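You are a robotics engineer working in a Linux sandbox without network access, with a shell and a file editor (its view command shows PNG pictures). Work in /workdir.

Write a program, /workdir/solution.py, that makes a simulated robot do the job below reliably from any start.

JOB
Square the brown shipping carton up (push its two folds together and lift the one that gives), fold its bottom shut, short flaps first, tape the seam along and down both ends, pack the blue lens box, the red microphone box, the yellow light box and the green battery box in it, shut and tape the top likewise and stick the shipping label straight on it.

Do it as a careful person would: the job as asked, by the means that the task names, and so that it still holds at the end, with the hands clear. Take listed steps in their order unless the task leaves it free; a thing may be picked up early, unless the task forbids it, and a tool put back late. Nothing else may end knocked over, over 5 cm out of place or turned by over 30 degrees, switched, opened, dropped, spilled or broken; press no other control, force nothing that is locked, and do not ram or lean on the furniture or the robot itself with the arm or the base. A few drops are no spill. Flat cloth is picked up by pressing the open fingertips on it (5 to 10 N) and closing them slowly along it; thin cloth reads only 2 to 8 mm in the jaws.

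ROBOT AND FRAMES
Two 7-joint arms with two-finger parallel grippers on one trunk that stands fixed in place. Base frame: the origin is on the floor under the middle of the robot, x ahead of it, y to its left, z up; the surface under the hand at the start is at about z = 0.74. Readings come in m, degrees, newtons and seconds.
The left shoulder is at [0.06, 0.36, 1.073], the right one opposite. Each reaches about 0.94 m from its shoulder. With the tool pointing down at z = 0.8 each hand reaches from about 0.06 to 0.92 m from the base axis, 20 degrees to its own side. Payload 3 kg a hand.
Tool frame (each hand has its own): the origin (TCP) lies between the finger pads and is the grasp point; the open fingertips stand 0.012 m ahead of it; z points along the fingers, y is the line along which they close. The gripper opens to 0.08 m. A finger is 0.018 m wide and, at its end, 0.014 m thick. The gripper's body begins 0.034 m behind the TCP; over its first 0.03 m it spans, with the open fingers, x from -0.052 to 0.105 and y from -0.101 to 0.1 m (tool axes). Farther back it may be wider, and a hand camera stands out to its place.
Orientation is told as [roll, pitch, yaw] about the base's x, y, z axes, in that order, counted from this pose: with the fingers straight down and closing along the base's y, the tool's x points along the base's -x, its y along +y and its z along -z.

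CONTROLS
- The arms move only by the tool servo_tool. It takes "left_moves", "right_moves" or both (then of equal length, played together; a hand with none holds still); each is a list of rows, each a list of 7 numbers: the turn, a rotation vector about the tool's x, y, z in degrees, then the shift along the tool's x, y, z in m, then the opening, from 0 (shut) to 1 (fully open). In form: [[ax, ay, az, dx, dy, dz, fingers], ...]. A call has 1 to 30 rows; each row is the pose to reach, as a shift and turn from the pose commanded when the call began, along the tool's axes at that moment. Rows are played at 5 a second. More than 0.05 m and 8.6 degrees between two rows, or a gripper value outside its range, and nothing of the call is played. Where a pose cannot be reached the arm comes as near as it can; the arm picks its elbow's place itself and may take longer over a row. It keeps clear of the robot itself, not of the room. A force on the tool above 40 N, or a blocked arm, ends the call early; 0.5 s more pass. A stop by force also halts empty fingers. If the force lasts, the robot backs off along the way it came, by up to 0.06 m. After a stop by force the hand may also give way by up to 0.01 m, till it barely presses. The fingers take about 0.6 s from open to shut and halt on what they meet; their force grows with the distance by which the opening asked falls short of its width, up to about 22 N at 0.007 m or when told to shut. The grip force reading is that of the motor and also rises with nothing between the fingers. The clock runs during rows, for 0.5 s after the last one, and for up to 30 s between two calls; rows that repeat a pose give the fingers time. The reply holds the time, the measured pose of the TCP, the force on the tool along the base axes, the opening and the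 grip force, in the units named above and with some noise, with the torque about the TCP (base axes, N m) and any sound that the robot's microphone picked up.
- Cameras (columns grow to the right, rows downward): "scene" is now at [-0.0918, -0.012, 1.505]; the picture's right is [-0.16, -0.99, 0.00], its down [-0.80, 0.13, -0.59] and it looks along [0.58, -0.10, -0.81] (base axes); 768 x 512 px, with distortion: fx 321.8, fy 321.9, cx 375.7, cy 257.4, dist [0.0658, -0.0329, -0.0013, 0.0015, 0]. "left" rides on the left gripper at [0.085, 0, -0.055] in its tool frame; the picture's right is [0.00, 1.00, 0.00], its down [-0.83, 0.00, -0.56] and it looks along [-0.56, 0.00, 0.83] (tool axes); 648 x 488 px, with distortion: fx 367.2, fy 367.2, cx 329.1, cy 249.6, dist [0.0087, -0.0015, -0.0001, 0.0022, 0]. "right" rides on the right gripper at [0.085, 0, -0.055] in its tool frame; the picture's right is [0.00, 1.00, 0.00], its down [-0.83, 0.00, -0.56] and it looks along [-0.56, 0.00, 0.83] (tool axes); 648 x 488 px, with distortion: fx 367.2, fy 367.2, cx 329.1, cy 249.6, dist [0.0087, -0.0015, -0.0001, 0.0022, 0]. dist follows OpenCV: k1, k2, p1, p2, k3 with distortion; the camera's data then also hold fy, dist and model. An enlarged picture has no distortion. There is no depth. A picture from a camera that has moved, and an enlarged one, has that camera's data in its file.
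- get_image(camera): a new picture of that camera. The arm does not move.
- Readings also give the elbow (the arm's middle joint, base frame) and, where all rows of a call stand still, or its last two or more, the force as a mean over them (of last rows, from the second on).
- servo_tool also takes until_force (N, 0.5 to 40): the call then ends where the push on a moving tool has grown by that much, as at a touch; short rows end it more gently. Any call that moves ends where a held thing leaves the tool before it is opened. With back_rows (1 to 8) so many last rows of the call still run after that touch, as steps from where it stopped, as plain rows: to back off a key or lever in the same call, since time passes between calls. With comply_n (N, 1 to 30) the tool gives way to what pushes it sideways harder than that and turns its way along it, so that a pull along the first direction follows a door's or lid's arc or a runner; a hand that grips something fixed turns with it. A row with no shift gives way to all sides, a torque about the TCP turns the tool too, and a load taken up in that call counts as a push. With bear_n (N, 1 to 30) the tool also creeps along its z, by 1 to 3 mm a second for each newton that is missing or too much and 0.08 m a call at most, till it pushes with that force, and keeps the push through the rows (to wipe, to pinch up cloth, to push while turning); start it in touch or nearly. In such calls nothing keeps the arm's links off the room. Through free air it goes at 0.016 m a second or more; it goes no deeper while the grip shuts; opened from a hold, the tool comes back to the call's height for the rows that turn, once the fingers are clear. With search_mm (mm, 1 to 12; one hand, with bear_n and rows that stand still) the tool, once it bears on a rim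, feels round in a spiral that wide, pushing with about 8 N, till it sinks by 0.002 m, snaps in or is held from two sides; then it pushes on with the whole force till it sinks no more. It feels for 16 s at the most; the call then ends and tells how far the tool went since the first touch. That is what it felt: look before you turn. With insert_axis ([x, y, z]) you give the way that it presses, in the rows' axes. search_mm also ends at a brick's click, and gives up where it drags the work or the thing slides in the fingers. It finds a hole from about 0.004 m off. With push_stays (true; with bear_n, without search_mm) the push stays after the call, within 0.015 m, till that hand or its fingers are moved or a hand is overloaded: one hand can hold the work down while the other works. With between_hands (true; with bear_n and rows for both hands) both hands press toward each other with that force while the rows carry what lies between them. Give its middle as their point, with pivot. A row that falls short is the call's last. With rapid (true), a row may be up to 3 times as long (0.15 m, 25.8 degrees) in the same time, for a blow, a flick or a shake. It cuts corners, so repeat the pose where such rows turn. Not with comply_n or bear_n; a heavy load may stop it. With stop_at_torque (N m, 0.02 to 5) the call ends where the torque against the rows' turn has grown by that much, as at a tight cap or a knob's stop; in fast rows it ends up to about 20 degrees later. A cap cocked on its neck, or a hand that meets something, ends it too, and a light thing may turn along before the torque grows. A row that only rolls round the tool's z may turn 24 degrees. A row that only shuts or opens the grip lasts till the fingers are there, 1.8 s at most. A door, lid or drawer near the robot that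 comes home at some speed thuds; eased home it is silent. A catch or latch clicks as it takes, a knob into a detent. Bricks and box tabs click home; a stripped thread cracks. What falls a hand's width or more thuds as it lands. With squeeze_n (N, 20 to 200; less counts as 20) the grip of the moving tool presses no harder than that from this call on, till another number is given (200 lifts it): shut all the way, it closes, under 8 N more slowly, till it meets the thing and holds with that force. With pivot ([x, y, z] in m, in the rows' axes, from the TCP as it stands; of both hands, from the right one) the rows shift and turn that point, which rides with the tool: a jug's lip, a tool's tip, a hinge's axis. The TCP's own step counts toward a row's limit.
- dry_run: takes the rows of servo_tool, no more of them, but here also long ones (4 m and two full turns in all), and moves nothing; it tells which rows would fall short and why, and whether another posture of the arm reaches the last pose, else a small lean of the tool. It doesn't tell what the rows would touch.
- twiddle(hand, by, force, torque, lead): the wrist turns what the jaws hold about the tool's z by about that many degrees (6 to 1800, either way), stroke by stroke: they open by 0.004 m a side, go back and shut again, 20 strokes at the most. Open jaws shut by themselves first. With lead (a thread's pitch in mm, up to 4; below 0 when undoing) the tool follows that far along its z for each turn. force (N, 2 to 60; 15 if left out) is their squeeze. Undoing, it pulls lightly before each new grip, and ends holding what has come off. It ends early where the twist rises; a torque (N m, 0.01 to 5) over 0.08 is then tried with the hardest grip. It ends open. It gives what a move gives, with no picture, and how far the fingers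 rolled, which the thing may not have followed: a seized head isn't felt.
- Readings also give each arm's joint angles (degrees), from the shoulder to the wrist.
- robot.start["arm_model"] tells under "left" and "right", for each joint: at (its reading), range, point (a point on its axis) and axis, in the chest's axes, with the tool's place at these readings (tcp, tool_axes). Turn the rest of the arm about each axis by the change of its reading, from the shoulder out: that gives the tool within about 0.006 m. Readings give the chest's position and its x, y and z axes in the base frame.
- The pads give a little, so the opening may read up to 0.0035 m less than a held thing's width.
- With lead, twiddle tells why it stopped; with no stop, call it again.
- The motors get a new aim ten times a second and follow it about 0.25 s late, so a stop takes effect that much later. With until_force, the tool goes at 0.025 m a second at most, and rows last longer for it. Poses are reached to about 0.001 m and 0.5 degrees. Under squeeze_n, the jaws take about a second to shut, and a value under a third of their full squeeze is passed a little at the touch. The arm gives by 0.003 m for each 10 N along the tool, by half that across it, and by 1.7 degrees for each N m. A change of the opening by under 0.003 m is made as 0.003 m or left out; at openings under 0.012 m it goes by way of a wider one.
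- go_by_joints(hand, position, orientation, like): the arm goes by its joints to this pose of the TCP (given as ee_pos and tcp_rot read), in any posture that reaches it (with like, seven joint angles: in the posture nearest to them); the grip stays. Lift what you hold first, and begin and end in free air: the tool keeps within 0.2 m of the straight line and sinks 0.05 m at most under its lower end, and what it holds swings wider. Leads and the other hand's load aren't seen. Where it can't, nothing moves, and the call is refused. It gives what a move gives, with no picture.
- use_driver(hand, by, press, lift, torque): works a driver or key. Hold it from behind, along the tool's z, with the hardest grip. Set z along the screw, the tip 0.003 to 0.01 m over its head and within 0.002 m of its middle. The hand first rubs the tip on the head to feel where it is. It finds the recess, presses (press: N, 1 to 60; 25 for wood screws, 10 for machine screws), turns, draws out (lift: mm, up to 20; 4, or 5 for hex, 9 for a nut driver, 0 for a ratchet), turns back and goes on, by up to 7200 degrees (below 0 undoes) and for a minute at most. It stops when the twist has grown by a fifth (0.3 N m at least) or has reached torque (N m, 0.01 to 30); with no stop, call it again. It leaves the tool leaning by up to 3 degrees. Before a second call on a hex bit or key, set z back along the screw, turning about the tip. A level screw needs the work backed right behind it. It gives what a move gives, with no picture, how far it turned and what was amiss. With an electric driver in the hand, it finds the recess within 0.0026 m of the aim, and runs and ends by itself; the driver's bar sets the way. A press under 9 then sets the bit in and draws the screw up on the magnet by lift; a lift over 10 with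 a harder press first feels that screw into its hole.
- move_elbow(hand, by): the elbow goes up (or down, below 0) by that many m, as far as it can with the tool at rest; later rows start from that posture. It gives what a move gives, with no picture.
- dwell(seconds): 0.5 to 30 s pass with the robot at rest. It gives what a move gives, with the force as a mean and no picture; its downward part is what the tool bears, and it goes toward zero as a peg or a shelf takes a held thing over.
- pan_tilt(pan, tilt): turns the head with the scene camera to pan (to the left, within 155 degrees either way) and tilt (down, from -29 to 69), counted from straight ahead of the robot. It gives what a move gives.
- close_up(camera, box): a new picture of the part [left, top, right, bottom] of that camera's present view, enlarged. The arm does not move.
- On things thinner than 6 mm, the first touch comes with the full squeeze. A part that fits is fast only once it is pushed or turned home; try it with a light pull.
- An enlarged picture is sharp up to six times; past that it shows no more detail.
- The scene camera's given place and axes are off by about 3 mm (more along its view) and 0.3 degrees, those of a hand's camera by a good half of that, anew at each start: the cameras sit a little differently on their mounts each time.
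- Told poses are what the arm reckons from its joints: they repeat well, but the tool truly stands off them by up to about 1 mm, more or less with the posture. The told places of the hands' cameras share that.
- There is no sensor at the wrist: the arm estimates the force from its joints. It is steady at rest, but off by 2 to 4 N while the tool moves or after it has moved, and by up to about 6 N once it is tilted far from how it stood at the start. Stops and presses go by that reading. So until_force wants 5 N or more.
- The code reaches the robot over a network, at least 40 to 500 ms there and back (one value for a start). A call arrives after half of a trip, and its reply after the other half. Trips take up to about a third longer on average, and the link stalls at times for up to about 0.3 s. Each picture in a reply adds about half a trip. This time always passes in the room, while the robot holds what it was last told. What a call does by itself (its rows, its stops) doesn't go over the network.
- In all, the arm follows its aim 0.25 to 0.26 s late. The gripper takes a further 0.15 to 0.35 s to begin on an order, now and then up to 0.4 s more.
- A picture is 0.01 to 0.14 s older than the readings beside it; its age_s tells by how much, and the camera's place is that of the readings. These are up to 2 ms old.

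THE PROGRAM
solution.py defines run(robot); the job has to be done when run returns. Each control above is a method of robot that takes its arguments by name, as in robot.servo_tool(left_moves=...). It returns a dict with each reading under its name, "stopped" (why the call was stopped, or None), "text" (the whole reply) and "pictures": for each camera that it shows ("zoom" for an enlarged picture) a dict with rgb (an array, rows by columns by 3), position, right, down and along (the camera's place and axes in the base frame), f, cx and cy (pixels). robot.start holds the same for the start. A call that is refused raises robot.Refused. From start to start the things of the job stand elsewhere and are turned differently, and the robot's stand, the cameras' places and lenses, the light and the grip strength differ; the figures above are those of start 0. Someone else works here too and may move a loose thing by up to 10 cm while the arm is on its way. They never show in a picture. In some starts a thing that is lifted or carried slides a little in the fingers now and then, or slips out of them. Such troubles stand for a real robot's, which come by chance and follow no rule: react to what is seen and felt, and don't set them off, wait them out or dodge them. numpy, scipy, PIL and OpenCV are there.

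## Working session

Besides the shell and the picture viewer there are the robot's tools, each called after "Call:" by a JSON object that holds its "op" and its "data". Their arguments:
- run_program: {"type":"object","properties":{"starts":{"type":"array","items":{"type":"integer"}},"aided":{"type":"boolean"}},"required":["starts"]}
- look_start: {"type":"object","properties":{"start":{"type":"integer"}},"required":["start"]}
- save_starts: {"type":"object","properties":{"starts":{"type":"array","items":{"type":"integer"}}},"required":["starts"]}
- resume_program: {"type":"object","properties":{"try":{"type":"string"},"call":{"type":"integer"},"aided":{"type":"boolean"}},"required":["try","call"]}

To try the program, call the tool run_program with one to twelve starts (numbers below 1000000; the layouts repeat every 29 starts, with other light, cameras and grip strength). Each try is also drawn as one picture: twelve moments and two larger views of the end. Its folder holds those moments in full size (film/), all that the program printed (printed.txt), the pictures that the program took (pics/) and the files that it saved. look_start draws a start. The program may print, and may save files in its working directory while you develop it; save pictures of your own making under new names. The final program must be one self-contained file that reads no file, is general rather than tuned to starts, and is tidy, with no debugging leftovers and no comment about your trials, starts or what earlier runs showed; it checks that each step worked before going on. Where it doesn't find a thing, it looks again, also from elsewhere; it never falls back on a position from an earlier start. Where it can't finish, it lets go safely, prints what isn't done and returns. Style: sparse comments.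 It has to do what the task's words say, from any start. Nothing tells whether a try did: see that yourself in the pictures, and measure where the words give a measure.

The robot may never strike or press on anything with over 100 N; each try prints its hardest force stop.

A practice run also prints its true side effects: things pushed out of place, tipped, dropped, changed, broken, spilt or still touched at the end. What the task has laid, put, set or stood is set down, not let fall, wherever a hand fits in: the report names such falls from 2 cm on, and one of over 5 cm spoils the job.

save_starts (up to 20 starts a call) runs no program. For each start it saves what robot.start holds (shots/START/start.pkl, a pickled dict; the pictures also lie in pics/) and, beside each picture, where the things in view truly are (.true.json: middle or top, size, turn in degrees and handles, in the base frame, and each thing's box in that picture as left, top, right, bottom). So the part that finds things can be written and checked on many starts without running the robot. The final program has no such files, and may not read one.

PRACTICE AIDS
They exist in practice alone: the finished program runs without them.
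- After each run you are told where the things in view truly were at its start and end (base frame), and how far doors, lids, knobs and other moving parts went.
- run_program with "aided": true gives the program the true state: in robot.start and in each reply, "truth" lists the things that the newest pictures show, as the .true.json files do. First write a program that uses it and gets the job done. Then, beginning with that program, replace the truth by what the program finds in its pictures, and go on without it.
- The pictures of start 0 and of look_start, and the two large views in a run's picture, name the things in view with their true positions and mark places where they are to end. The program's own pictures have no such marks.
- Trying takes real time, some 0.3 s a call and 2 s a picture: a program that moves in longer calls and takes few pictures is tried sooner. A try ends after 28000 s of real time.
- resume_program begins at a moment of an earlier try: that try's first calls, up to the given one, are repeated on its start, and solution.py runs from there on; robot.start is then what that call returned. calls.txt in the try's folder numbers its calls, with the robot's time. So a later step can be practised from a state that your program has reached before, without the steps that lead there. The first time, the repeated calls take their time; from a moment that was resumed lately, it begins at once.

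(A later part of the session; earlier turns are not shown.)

```bash
cd /workdir && ls && wc -l src/*.py
```

```text
__pycache__
b.sh
back.json
c1.py
c2.py
cal.py
dev
ds.py
fitns.py
ik1.py
ik2.py
ik3.py
ik_sw.py
ik_tape.py
ik_tape2.py
ik_tape3.py
lab_ik.py
lay.py
leaf.py
lg.sh
m1.py
mk.sh
ov.py
pe.py
pics
runs
sheet.py
shots
solution.py
src
start0
sv.py
swiv.py
t1.py
tools.py
v
va.sh
virt.py
w2.py
worst.py
  314 src/a_rig.py
  251 src/b_view.py
  564 src/d_job.py
  116 src/x_dbg.py
 1245 total
```

```bash
cd /workdir && cat src/a_rig.py
```

```text
"""Set up, tape, pack, tape and label a shipping carton with two arms."""
import math
from contextlib import contextmanager, suppress
from dataclasses import dataclass, replace
from functools import partial
from itertools import product

import cv2
import numpy as np
from scipy.ndimage import map_coordinates
from scipy.optimize import least_squares
from scipy.spatial.transform import Rotation

UP = np.array([0.0, 0.0, 1.0])
DOWN_POSE = np.diag([-1.0, 1.0, -1.0])
TIP = 0.012
HEAD = np.array([-0.09, 0.0, 1.5])

TABLE = 0.74
LENGTH, WIDTH, WALL, FLAP, CARD = 0.22, 0.16, 0.101, 0.08, 0.004
HIGH_RIM = TABLE + FLAP + WALL + 0.001  # upside down, standing on its top flaps
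LOW_RIM = TABLE + WALL + CARD / 2
GUN_HEIGHT, GUN_HANDLE = 0.779, 0.022
GUN_ROLLER = (0.176, -0.0318)  # ahead of and beside the grasp point
LABEL_SIZE, LABEL_HEIGHT, LABEL_END = (0.114, 0.076), 0.825, 0.038
TRAY_FLOOR = 0.744


class Failed(Exception):
    pass


def check(condition, otherwise):
    if not condition:
        raise Failed(otherwise)


def vec(*a):
    return np.array(a, float)


def unit(v):
    return np.asarray(v, float) / np.linalg.norm(v)


def sin(deg):
    return math.sin(math.radians(deg))


def cos(deg):
    return math.cos(math.radians(deg))


def heading(deg):
    return vec(cos(deg), sin(deg), 0.0)


def wrapped(deg, period=360.0):
    return (deg + period / 2) % period - period / 2


def level(p, z):
    return vec(p[0], p[1], z)


def turn(axis, deg):
    return Rotation.from_rotvec(unit(axis) * math.radians(deg)).as_matrix()


def rotvec(R):
    return np.degrees(Rotation.from_matrix(R).as_rotvec())


def axes(z, y):
    return np.column_stack([np.cross(y, z), y, z])


def leaning(out, tilt, camera=None):
    """A downward hand whose wrist leans toward out; its camera is on that side unless told."""
    camera = out if camera is None else camera
    return turn(np.cross(UP, out), tilt) @ axes(-UP, np.cross(camera, UP))


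def raised(poses, dz):
    return {a: (p[0] + dz * UP,) + tuple(p[1:]) for a, p in poses.items()}


@dataclass
class Spot:
    """Where a thing is and which way it is turned."""
    at: np.ndarray
    yaw: float

    @property
    def ahead(self):
        return heading(self.yaw)

    @property
    def left(self):
        return heading(self.yaw + 90)

    def apart(self, other):
        return float(np.linalg.norm((self.at - other.at)[:2]))

    def toward(self, other, part):
        return replace(self, at=self.at + (other.at - self.at) * part, yaw=self.yaw + (other.yaw - self.yaw) * part)

    def since(self, other):
        """The change from another spot, in millimetres and degrees."""
        return vec(*1000 * (self.at - other.at)[:2], self.yaw - other.yaw)

    def changed(self, by):
        return replace(self, at=self.at + level(by, 0) / 1000, yaw=self.yaw + by[2])


@dataclass
class Box(Spot):
    """The standing carton: the middle of its upper rim, its seam heading away from the robot.

    flaps: how far the left, right, far and near flap are folded inward.
    """
    flaps: tuple = (0.0, 0.0, 0.0, 0.0)
    shear: float = 0.0

    def since(self, other):
        return vec(*super().since(other), self.shear - other.shear)

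    def changed(self, by):
        return replace(super().changed(by), shear=self.shear + by[3])


@dataclass
class Item:
    """One of the goods, and the pose of the hand that sets it down in the carton."""
    name: str
    colour: str
    size: tuple
    by_ends: bool
    place: tuple
    lean: float
    tip: float = 0.0

    @property
    def grip(self):
        return self.size[0 if self.by_ends else 1]


# The hand fits only along the carton's middle, so the first box is tipped toward one end
# and the last two are laid on the second.
ITEMS = (Item("blue lens box", "blue", (0.058, 0.058, 0.044), False, (-0.040, 0.012, 0.061), 25, 35),
         Item("red microphone box", "red", (0.100, 0.044, 0.032), False, (0.004, -0.004, 0.042), 22),
         Item("yellow light box", "yellow", (0.085, 0.052, 0.030), False, (0.002, 0.028, 0.072), 25),
         Item("green battery box", "green", (0.066, 0.044, 0.028), True, (0.000, -0.041, 0.070), -5))


class Arm:
    """An arm's readings (at, rot, force, width) and its commanded pose (p, R, g)."""

    def __init__(self, name, side, start):
        self.name, self.side = name, side
        self.model = {key: np.array(value, float) for key, value in start["arm_model"][name].items()}
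        self.chest, self.chest_axes = np.array(start["chest position"]), np.array(start["chest axes"]).T

    def read(self, reply):
        self.at = np.array(reply[self.name + "_ee_pos"], float)
        self.rot = Rotation.from_euler("xyz", reply[self.name + "_tcp_rot"], degrees=True).as_matrix() @ DOWN_POSE
        self.force = np.array(reply[self.name + "_wrist_force"], float)
        self.width = float(reply[self.name + "_gripper_width"])
        self.joints = np.array(reply[self.name + "_joint angles"], float)

    def sync(self):
        self.p, self.R = self.at.copy(), self.rot.copy()

    def forward(self, joints):
        """The tool's place and axes at these joint angles, and its Jacobian."""
        R, t, points, spins = self.chest_axes, self.chest, [], []
        for point, axis, change in zip(self.model["point"], self.model["axis"], joints - self.model["at"]):
            points.append(R @ point + t)
            spins.append(R @ unit(axis))
            R = R @ turn(axis, change)
            t = points[-1] - R @ point
        at = R @ self.model["tcp"] + t
        return at, R @ self.model["tool_axes"].T, np.hstack([np.cross(spins, at - np.array(points)), spins]).T

    def posture(self, twist):
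        """Joint angles for the commanded pose with the upper arm twisted so far and the wrist bent, or None."""
        now, free = self.joints, [0, 1, 3, 4, 5, 6]
        for roll in (now[4], 90, -90):
            q = vec(wrapped(now[0] + now[2] - twist), now[1] * cos(now[2] - twist), twist, now[3], roll, max(30, now[5]), now[6] + now[4] - roll)
            for _ in range(50):
                q = np.clip(q, *(self.model["range"] + (2, -2)).T)
                at, rot, J = self.forward(q)
                error, J = np.concatenate([self.p - at, np.radians(rotvec(self.R @ rot.T))]), J[:, free]
                if np.linalg.norm(error) < 5e-4 and q[5] > 0:
                    return q
                step = J.T @ np.linalg.solve(J @ J.T + 1e-5 * np.eye(6), error)
                q[free] += np.degrees(step) * 0.3 / max(0.3, np.abs(step).max())
        return None


class Rig:
    """Both arms, moved through waypoints in the base frame."""

    def __init__(self, robot):
        self.robot = robot
        self.left, self.right = self.arms = Arm("left", 1, robot.start), Arm("right", -1, robot.start)
        self.heard = []
        self.take(robot.start)
        for arm in self.arms:
            arm.sync()
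            arm.g = min(1.0, arm.width / 0.08)

    def take(self, reply):
        if "left_ee_pos" in reply:
            for arm in self.arms:
                arm.read(reply)
        return reply

    def move(self, paths, speed=0.2, spin=40.0, hold=0, slack=0.006, may_stop=False, **options):
        """Play waypoints (place, axes, opening; None keeps) for one or both arms."""
        now = {arm: (arm.p, arm.R, arm.g) for arm in paths}
        rows = []
        for i in range(max(map(len, paths.values()))):
            goal, steps = {}, 1
            for arm, path in paths.items():
                point = (tuple(path[i] if i < len(path) else ()) + (None,) * 3)[:3]
                p, R, _ = goal[arm] = tuple(old if new is None else new for new, old in zip(point, now[arm]))
                seconds = max(np.linalg.norm(p - now[arm][0]) / speed, np.linalg.norm(rotvec(R @ now[arm][1].T)) / spin)
                steps = max(steps, math.ceil(5 * seconds - 1e-6))
            rows += [{arm: self.between(now[arm], goal[arm], k / steps) for arm in paths} for k in range(1, steps + 1)]
            now = goal
        rows += [now] * hold
        size = math.ceil(len(rows) / math.ceil(len(rows) / 30))
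        for first in range(0, len(rows), size):
            why = self.play(rows[first:first + size], slack, options)
            if why and not may_stop:
                raise Failed(why)
            if why:
                return why
        return None

    @staticmethod
    def between(a, b, part):
        spin = Rotation.from_matrix(b[1] @ a[1].T).as_rotvec()
        return a[0] + (b[0] - a[0]) * part, Rotation.from_rotvec(spin * part).as_matrix() @ a[1], b[2]

    def play(self, rows, slack, options):
        moves = {}
        for arm in rows[0]:
            moves[arm.name + "_moves"] = [[round(float(v), 5) for v in (*rotvec(arm.R.T @ R), *(arm.R.T @ (p - arm.p)), g)]
                                          for p, R, g in (row[arm] for row in rows)]
        try:
            reply = self.take(self.robot.servo_tool(**moves, **options))
        except self.robot.Refused as why:
            raise Failed(why) from why
        self.heard += [line for line in reply["text"].split("\n") if line.startswith("heard")]
        why = reply["stopped"]
        for arm, pose in rows[-1].items():
            arm.p, arm.R, arm.g = pose
            if reply["stopped"] or arm.name + " hand out of reach" in reply["text"]:
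                arm.sync()
                if np.linalg.norm(arm.p - pose[0]) > slack:
                    why = why or "the %s hand could not reach its goal" % arm.name
        return why

    def both(self, *poses, **options):
        return self.move({arm: [pose[arm] for pose in poses] for arm in poses[0]}, **options)

    def go(self, arm, *path, **options):
        return self.move({arm: list(path)}, **options)

    def grip(self, arm, opening):
        self.go(arm, (None, None, min(1.0, opening / 0.08)), hold=4)

    def ready(self, *poses, twist=0.0, **options):
        """Go through free air, then bring each elbow up (twist 0) or outward for the work that follows."""
        self.both(*poses, hold=1, slack=0.05, **options)
        for arm, pose in poses[-1].items():
            short = np.linalg.norm(pose[0] - arm.at) > 0.003
            if short or abs(arm.joints[2] - twist) > 15 or arm.joints[5] < 0:
                arm.p, arm.R = pose[:2]
                like = arm.posture(twist)
                angles = Rotation.from_matrix(arm.R @ DOWN_POSE).as_euler("xyz", degrees=True)
                with suppress(self.robot.Refused):
                    if like is not None:
                        self.take(self.robot.go_by_joints(hand=arm.name, position=arm.p.tolist(), orientation=angles.tolist(), like=like.tolist()))
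                if np.linalg.norm(arm.p - arm.at) > 0.003:
                    arm.sync()

    def bear(self, poses, force):
        """Bring fingertips down on something, and on until they press with about that force."""
        free = {arm: arm.force[2] for arm in poses}
        self.both(raised(poses, 0.01), speed=0.06)
        self.both(poses, speed=0.015, hold=1)
        for _ in range(3):
            missing = {arm: force - arm.force[2] + free[arm] for arm in poses}
            if max(map(abs, missing.values())) < 3:
                break
            self.both({arm: (arm.p - np.clip(0.0004 * lack, -0.003, 0.003) * UP,) for arm, lack in missing.items()}, speed=0.015, hold=1)

    def hears(self, sound):
        return any(sound in line for line in self.heard)

    def picture(self, camera):
        return View(self.take(self.robot.get_image(camera=camera))["pictures"][camera])

    def head_view(self, point, radius):
        """Turn the head to a point and take a close-up of what lies round it."""
        x, y, z = point - HEAD
        self.take(self.robot.pan_tilt(pan=math.degrees(math.atan2(y, x)), tilt=min(69.0, math.degrees(math.atan2(-z, math.hypot(x, y))))))
        frame = [int(round(v)) for v in self.picture("scene").frame(point, radius)]
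        return View(self.take(self.robot.close_up(camera="scene", box=frame))["pictures"]["zoom"])
```

```bash
cd /workdir && cat src/b_view.py
```

```text
# Hue, its tolerance (degrees) and strength, in the plane of log(red/green) and log(green/blue).
COLOURS = {"card": (56, 18, 0.35), "red": (3, 22, 0.7), "yellow": (80, 11, 0.85), "green": (146, 35, 0.7), "blue": (238, 30, 0.62)}


class View:
    """A picture with its camera."""

    def __init__(self, picture):
        self.rgb = np.ascontiguousarray(picture["rgb"][..., :3])
        self.size = vec(*self.rgb.shape[1::-1])
        self.at = np.array(picture["position"], float)
        u, _, vt = np.linalg.svd(np.column_stack([picture["right"], picture["down"], picture["along"]]))
        self.R = u @ vt
        self.f = vec(picture["f"], picture.get("fy") or picture["f"])
        self.centre = vec(picture["cx"], picture["cy"])
        self.dist = np.zeros(5) if picture.get("dist") is None else np.array(picture["dist"], float)
        logs = np.log(cv2.GaussianBlur(self.rgb.astype(np.float32), (0, 0), 0.7) + 6)
        ratios = logs[..., :2] - logs[..., 1:]
        grey = (np.abs(ratios).max(-1) < 0.2) & (logs[..., 1] >= np.median(logs[..., 1]))
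        if not grey.any():
            grey = ~grey
        ratios -= np.median(ratios[grey], 0)
        self.redness = ratios[..., 0]
        self.hue = np.degrees(np.arctan2(ratios[..., 1], ratios[..., 0]))
        self.chroma = np.linalg.norm(ratios, axis=-1)
        self.bright = np.exp(logs[..., 1] - np.median(logs[..., 1][grey]))

    def pixels(self, points):
        c = (np.asarray(points, float) - self.at) @ self.R
        depth = np.maximum(c[..., 2], 1e-6)
        x, y = np.clip(c[..., 0] / depth, -1.6, 1.6), np.clip(c[..., 1] / depth, -1.6, 1.6)
        k1, k2, p1, p2, k3 = self.dist
        r2 = x * x + y * y
        k = 1 + r2 * (k1 + r2 * (k2 + r2 * k3))
        u = x * k + 2 * p1 * x * y + p2 * (r2 + 2 * x * x)
        v = y * k + p1 * (r2 + 2 * y * y) + 2 * p2 * x * y
        return np.stack([u, v], -1) * self.f + self.centre

    def scale(self, point):
        """Pixels per metre at a point."""
        return self.f[1] / max(0.05, (point - self.at) @ self.R[:, 2])

    def frame(self, point, radius):
        """The part of the picture round a point, for a close-up."""
        half = self.size * min(0.5, radius * self.scale(point) / self.size[1])
        middle = np.clip(self.pixels(point), half, self.size - half)
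        return [*(middle - half), *(middle + half)]

    def tint(self, colour):
        """How far each pixel has a colour, from 0 to 1."""
        if colour == "white":
            return np.clip((self.bright - 0.55) / 0.25, 0, 1) * np.clip((0.24 - self.chroma) / 0.12, 0, 1)
        hue, tolerance, strength = COLOURS[colour]
        return np.clip(2 * self.chroma / strength - 0.5, 0, 1) * (np.abs(wrapped(self.hue - hue)) < tolerance)

    def patch(self, image, points):
        pixels = self.pixels(points)
        return sample(image, pixels) * ((pixels > 0) & (pixels < self.size - 1)).all(-1)

    def silhouette(self, parts):
        body = np.zeros(self.hue.shape, np.float32)
        for part in parts:
            cv2.fillConvexPoly(body, cv2.convexHull(np.round(self.pixels(part) * 16).astype(np.int32)), 1, shift=4)
        return body

    def outline(self, parts, step):
        """Points on the outline of a union of convex parts, as weights on their corners, and its outward normals."""
        corners = self.pixels(np.vstack(parts))
        weights, normals, first, each = [], [], 0, np.eye(len(corners))
        for part in parts:
            hull = first + cv2.convexHull(corners[first:first + len(part)].astype(np.float32), returnPoints=False)[:, 0]
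            first += len(part)
            for i, j in zip(hull, np.roll(hull, -1)):
                edge = corners[j] - corners[i]
                count = round(np.linalg.norm(edge) / step)
                for t in (np.arange(count) + 0.5) / max(1, count):
                    weights.append(each[i] * (1 - t) + each[j] * t)
                    normals.append(unit(vec(edge[1], -edge[0])))
        weights, normals = np.reshape(weights, (-1, len(corners))), np.reshape(normals, (-1, 2))
        points = self.pixels(weights @ np.vstack(parts))
        keep = ((points > 4) & (points < self.size - 5)).all(1)
        keep &= sample(self.silhouette(parts), points + 2.5 * normals) < 0.3
        return weights[keep], normals[keep]


def sample(image, pixels):
    return map_coordinates(image, [pixels[..., 1], pixels[..., 0]], order=1, mode="nearest")


def grid(spot, ahead, left, up=(0.0,)):
    """All points at these distances from a spot."""
    a, b, c = (v[..., None] for v in np.meshgrid(ahead, left, up, indexing="ij"))
    return spot.at + a * spot.ahead + b * spot.left + c * UP


def block(spot, ahead, left, up):
    return grid(spot, ahead, left, up).reshape(-1, 3)


def disc(centre, radius, up):
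    return np.array([centre + radius * heading(a) + z * UP for a in range(0, 360, 15) for z in up])


def both_ways(length):
    return -length / 2, length / 2


def flat_shape(spot):
    end, width = (LENGTH + WIDTH) / 2 - CARD, both_ways(WALL + 2 * FLAP)
    return [block(spot, both_ways(WALL), both_ways(LENGTH + WIDTH), (0, 0.01)), block(spot, width, (-end, end), (0, 0.006)),
            block(spot, width, (-end, LENGTH - 2 * CARD - end), (0.01, 0.014))]


def gun_shape(spot):
    return [block(spot, (-0.118, 0.017), both_ways(GUN_HANDLE), (-0.013, 0.013)),
            disc(spot.at + 0.0713 * spot.ahead + 0.027 * spot.left, 0.036, (0.024, 0.026))]


def label_shape(spot):
    return [block(spot, *map(both_ways, LABEL_SIZE), (0.0,))]


def carton_shape(box):
    ahead, across = box.ahead, heading(box.yaw + 90 + box.shear)
    parts = [np.array([level(box.at + x * ahead + y * across, z) for x in both_ways(LENGTH + CARD)
                       for y in both_ways(WIDTH + CARD) for z in (TABLE, box.at[2] - CARD / 2)])]
    sides = (across, ahead, WIDTH, LENGTH - 2 * CARD, 0), (ahead, across, LENGTH, WIDTH - 2.5 * CARD, CARD)
    for (out, along, span, width, drop), angles in zip(sides, (box.flaps[:2], box.flaps[2:])):
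        for sign, angle in zip((1, -1), angles):
            crease = box.at + sign * out * (span + CARD) / 2 - drop * UP
            rise, face = UP * cos(angle) - sign * out * sin(angle), sign * out * cos(angle) + UP * sin(angle)
            parts.append(np.array([crease + r * rise + w * along + t * face for r in (0, FLAP) for w in both_ways(width) for t in both_ways(CARD)]))
    return parts


def with_flaps(views, box):
    """The carton with each flap at the angle that best fills the card's colour in the pictures."""
    gains = [2 * view.tint("card") - 1 for view in views]
    for i in range(4):
        options = [replace(box, flaps=(*box.flaps[:i], angle, *box.flaps[i + 1:])) for angle in (box.flaps[i], *range(-60, 91, 6))]
        cover = [sum((gain * view.silhouette(carton_shape(option))).sum() for view, gain in zip(views, gains))
                 - 200 * (option.flaps[i] != box.flaps[i]) for option in options]
        box = options[np.argmax(cover)]
    return box


@dataclass
class Model:
    """A thing's colour and convex parts; print narrower than gaps is taken for its colour."""
    name: str
    colour: str
    shape: object
    area: float
    gaps: float = 0.0
    period: float = 180.0

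    def tint(self, view, point):
        size = 2 * round(self.gaps * view.scale(point) / 2) + 1
        return cv2.morphologyEx(view.tint(self.colour).astype(np.float32), cv2.MORPH_CLOSE, np.ones((size, size), np.uint8))

    def edges(self, view, tint, spot, reach):
        """For points on the model's outline, where the colour ends, within reach pixels."""
        parts = self.shape(spot)
        weights, normals = view.outline(parts, max(3.0, 0.025 * math.sqrt(self.area) * view.scale(spot.at)))
        points = view.pixels(weights @ np.vstack(parts))
        offsets, half = np.linspace(-1.5 * reach, 1.5 * reach, 61), 10
        total = np.cumsum(sample(tint, points[:, None] + offsets[:, None] * normals[:, None]), 1)
        drop = (2 * total[:, half:-half] - total[:, :-2 * half] - total[:, 2 * half:]) / half
        offsets = offsets[half:-half] + reach / 40
        best = np.argmax(drop - 0.1 * np.abs(offsets) / reach, 1)
        found = (drop[np.arange(len(best)), best] > 0.45) & (np.abs(offsets[best]) < 0.95 * reach)
        return weights[found], normals[found], (points + offsets[best, None] * normals)[found], len(found)

    def fit(self, views, guess):
        """The pose that lays the model's outline on the colour's edges, and the share of the outline that lies there."""
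        tints, spot = [self.tint(view, guess.at) for view in views], guess
        size = math.sqrt(self.area) * views[0].scale(guess.at)
        close = 1.5 + 0.01 * size
        for reach in np.geomspace(max(8.0, size / 4), 1.5 * close, 6):
            edges = [self.edges(view, tint, spot, reach) for view, tint in zip(views, tints)]
            if sum(len(e[0]) for e in edges) < 12:
                return guess, 0.0

            def misses(change):
                corners = np.vstack(self.shape(guess.changed(change)))
                gaps = [((view.pixels(w @ corners) - p) * n).sum(1) for view, (w, n, p, _) in zip(views, edges)]
                return np.concatenate(gaps + [0.01 * reach * change])

            change = least_squares(misses, spot.since(guess), loss="cauchy", f_scale=reach / 4, max_nfev=8).x
            spot = guess.changed(change)
        return spot, (np.abs(misses(change)[:-len(change)]) < close).sum() / sum(e[3] for e in edges)

    def blobs(self, view, guess, radius):
        """Patches of the colour round a guess that have about the thing's size, the nearest first."""
        cell, span = 0.003, np.arange(-radius, radius, 0.003)
        points = grid(guess, span, span)[:, :, 0]
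        mask = view.patch(self.tint(view, guess.at), points) > 0.5
        _, _, stats, middles = cv2.connectedComponentsWithStats(mask.astype(np.uint8))
        spots = [replace(guess, at=points[round(row), round(column)]) for size, (column, row) in zip(stats[1:, 4], middles[1:])
                 if 0.4 < size * cell ** 2 / self.area < 4]
        return sorted(spots, key=guess.apart)

    def find(self, views, guess, radius=0.2):
        """The thing at or round a guess, or None."""
        best = self.fit(views, guess)
        if best[1] < 0.8:
            for start, angle in product(self.blobs(views[0], guess, radius + math.sqrt(self.area))[:4], (0, 30, -30, 60, -60, 90)):
                best = max(best, self.fit(views, replace(start, yaw=start.yaw + angle)), key=lambda fit: fit[1] - fit[0].apart(guess) / 4)
                if best[1] >= 0.8:
                    break
        self.score = best[1]
        return replace(best[0], yaw=wrapped(best[0].yaw, self.period)) if best[1] >= 0.55 else None


class CartonModel(Model):
    def fit(self, views, guess):
        return super().fit(views, with_flaps(views, super().fit(views, guess)[0]))


def item_model(item):
    length, width, _ = item.size
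    return Model(item.name, item.colour, lambda spot: [block(spot, *map(both_ways, item.size))], length * width, 0.016, 90 if length == width else 180)


FLAT = Model("flat carton", "card", flat_shape, 0.1)
CARTON = CartonModel("carton", "card", carton_shape, 0.06)
GUN = Model("tape gun", "red", gun_shape, 0.005, period=360)
LABEL = Model("label", "white", label_shape, 0.0087, 0.012)


def backstop(view, bench):
    """How far ahead the bench is free: the foot of the leaflet lies just under its lowest drawing."""
    ahead = np.arange(0.13, 0.36, 0.003)
    brown = (view.patch(view.tint("card") * (view.chroma > 0.29), grid(bench, ahead, np.arange(-0.2, 0.2, 0.003))[:, :, 0]) > 0.5).sum(1) > 2
    brown[:np.argmin(brown)] = False
    return ahead[np.argmax(brown)] - 0.025 if brown.any() else 0.3


def tape_cover(view, box, end):
    """How much of half the seam and of the wall under its end is covered; tape is redder than card."""
    def cover(ahead, up):
        seam, beside = (np.median(view.patch(view.redness, grid(box, end * ahead, left, up)), 1)
                        for left in ((-0.014, -0.007, 0.007, 0.014), (-0.05, -0.04, 0.04, 0.05)))
        return (seam - beside > 0.035).mean()

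    return cover(np.arange(0, LENGTH / 2 - 0.005, 0.004), (0.002,)), cover(vec((LENGTH + CARD) / 2), -np.arange(0.012, 0.05, 0.004))


def is_packed(views, box, item):
    points = grid(box, np.arange(-0.1, 0.1, 0.003), np.arange(-0.07, 0.07, 0.003), (TABLE + item.place[2] - box.at[2],))
    return max(view.patch(view.tint(item.colour), points).sum() for view in views) * 0.003 ** 2 > 0.2 * item.size[0] * item.size[1]
```

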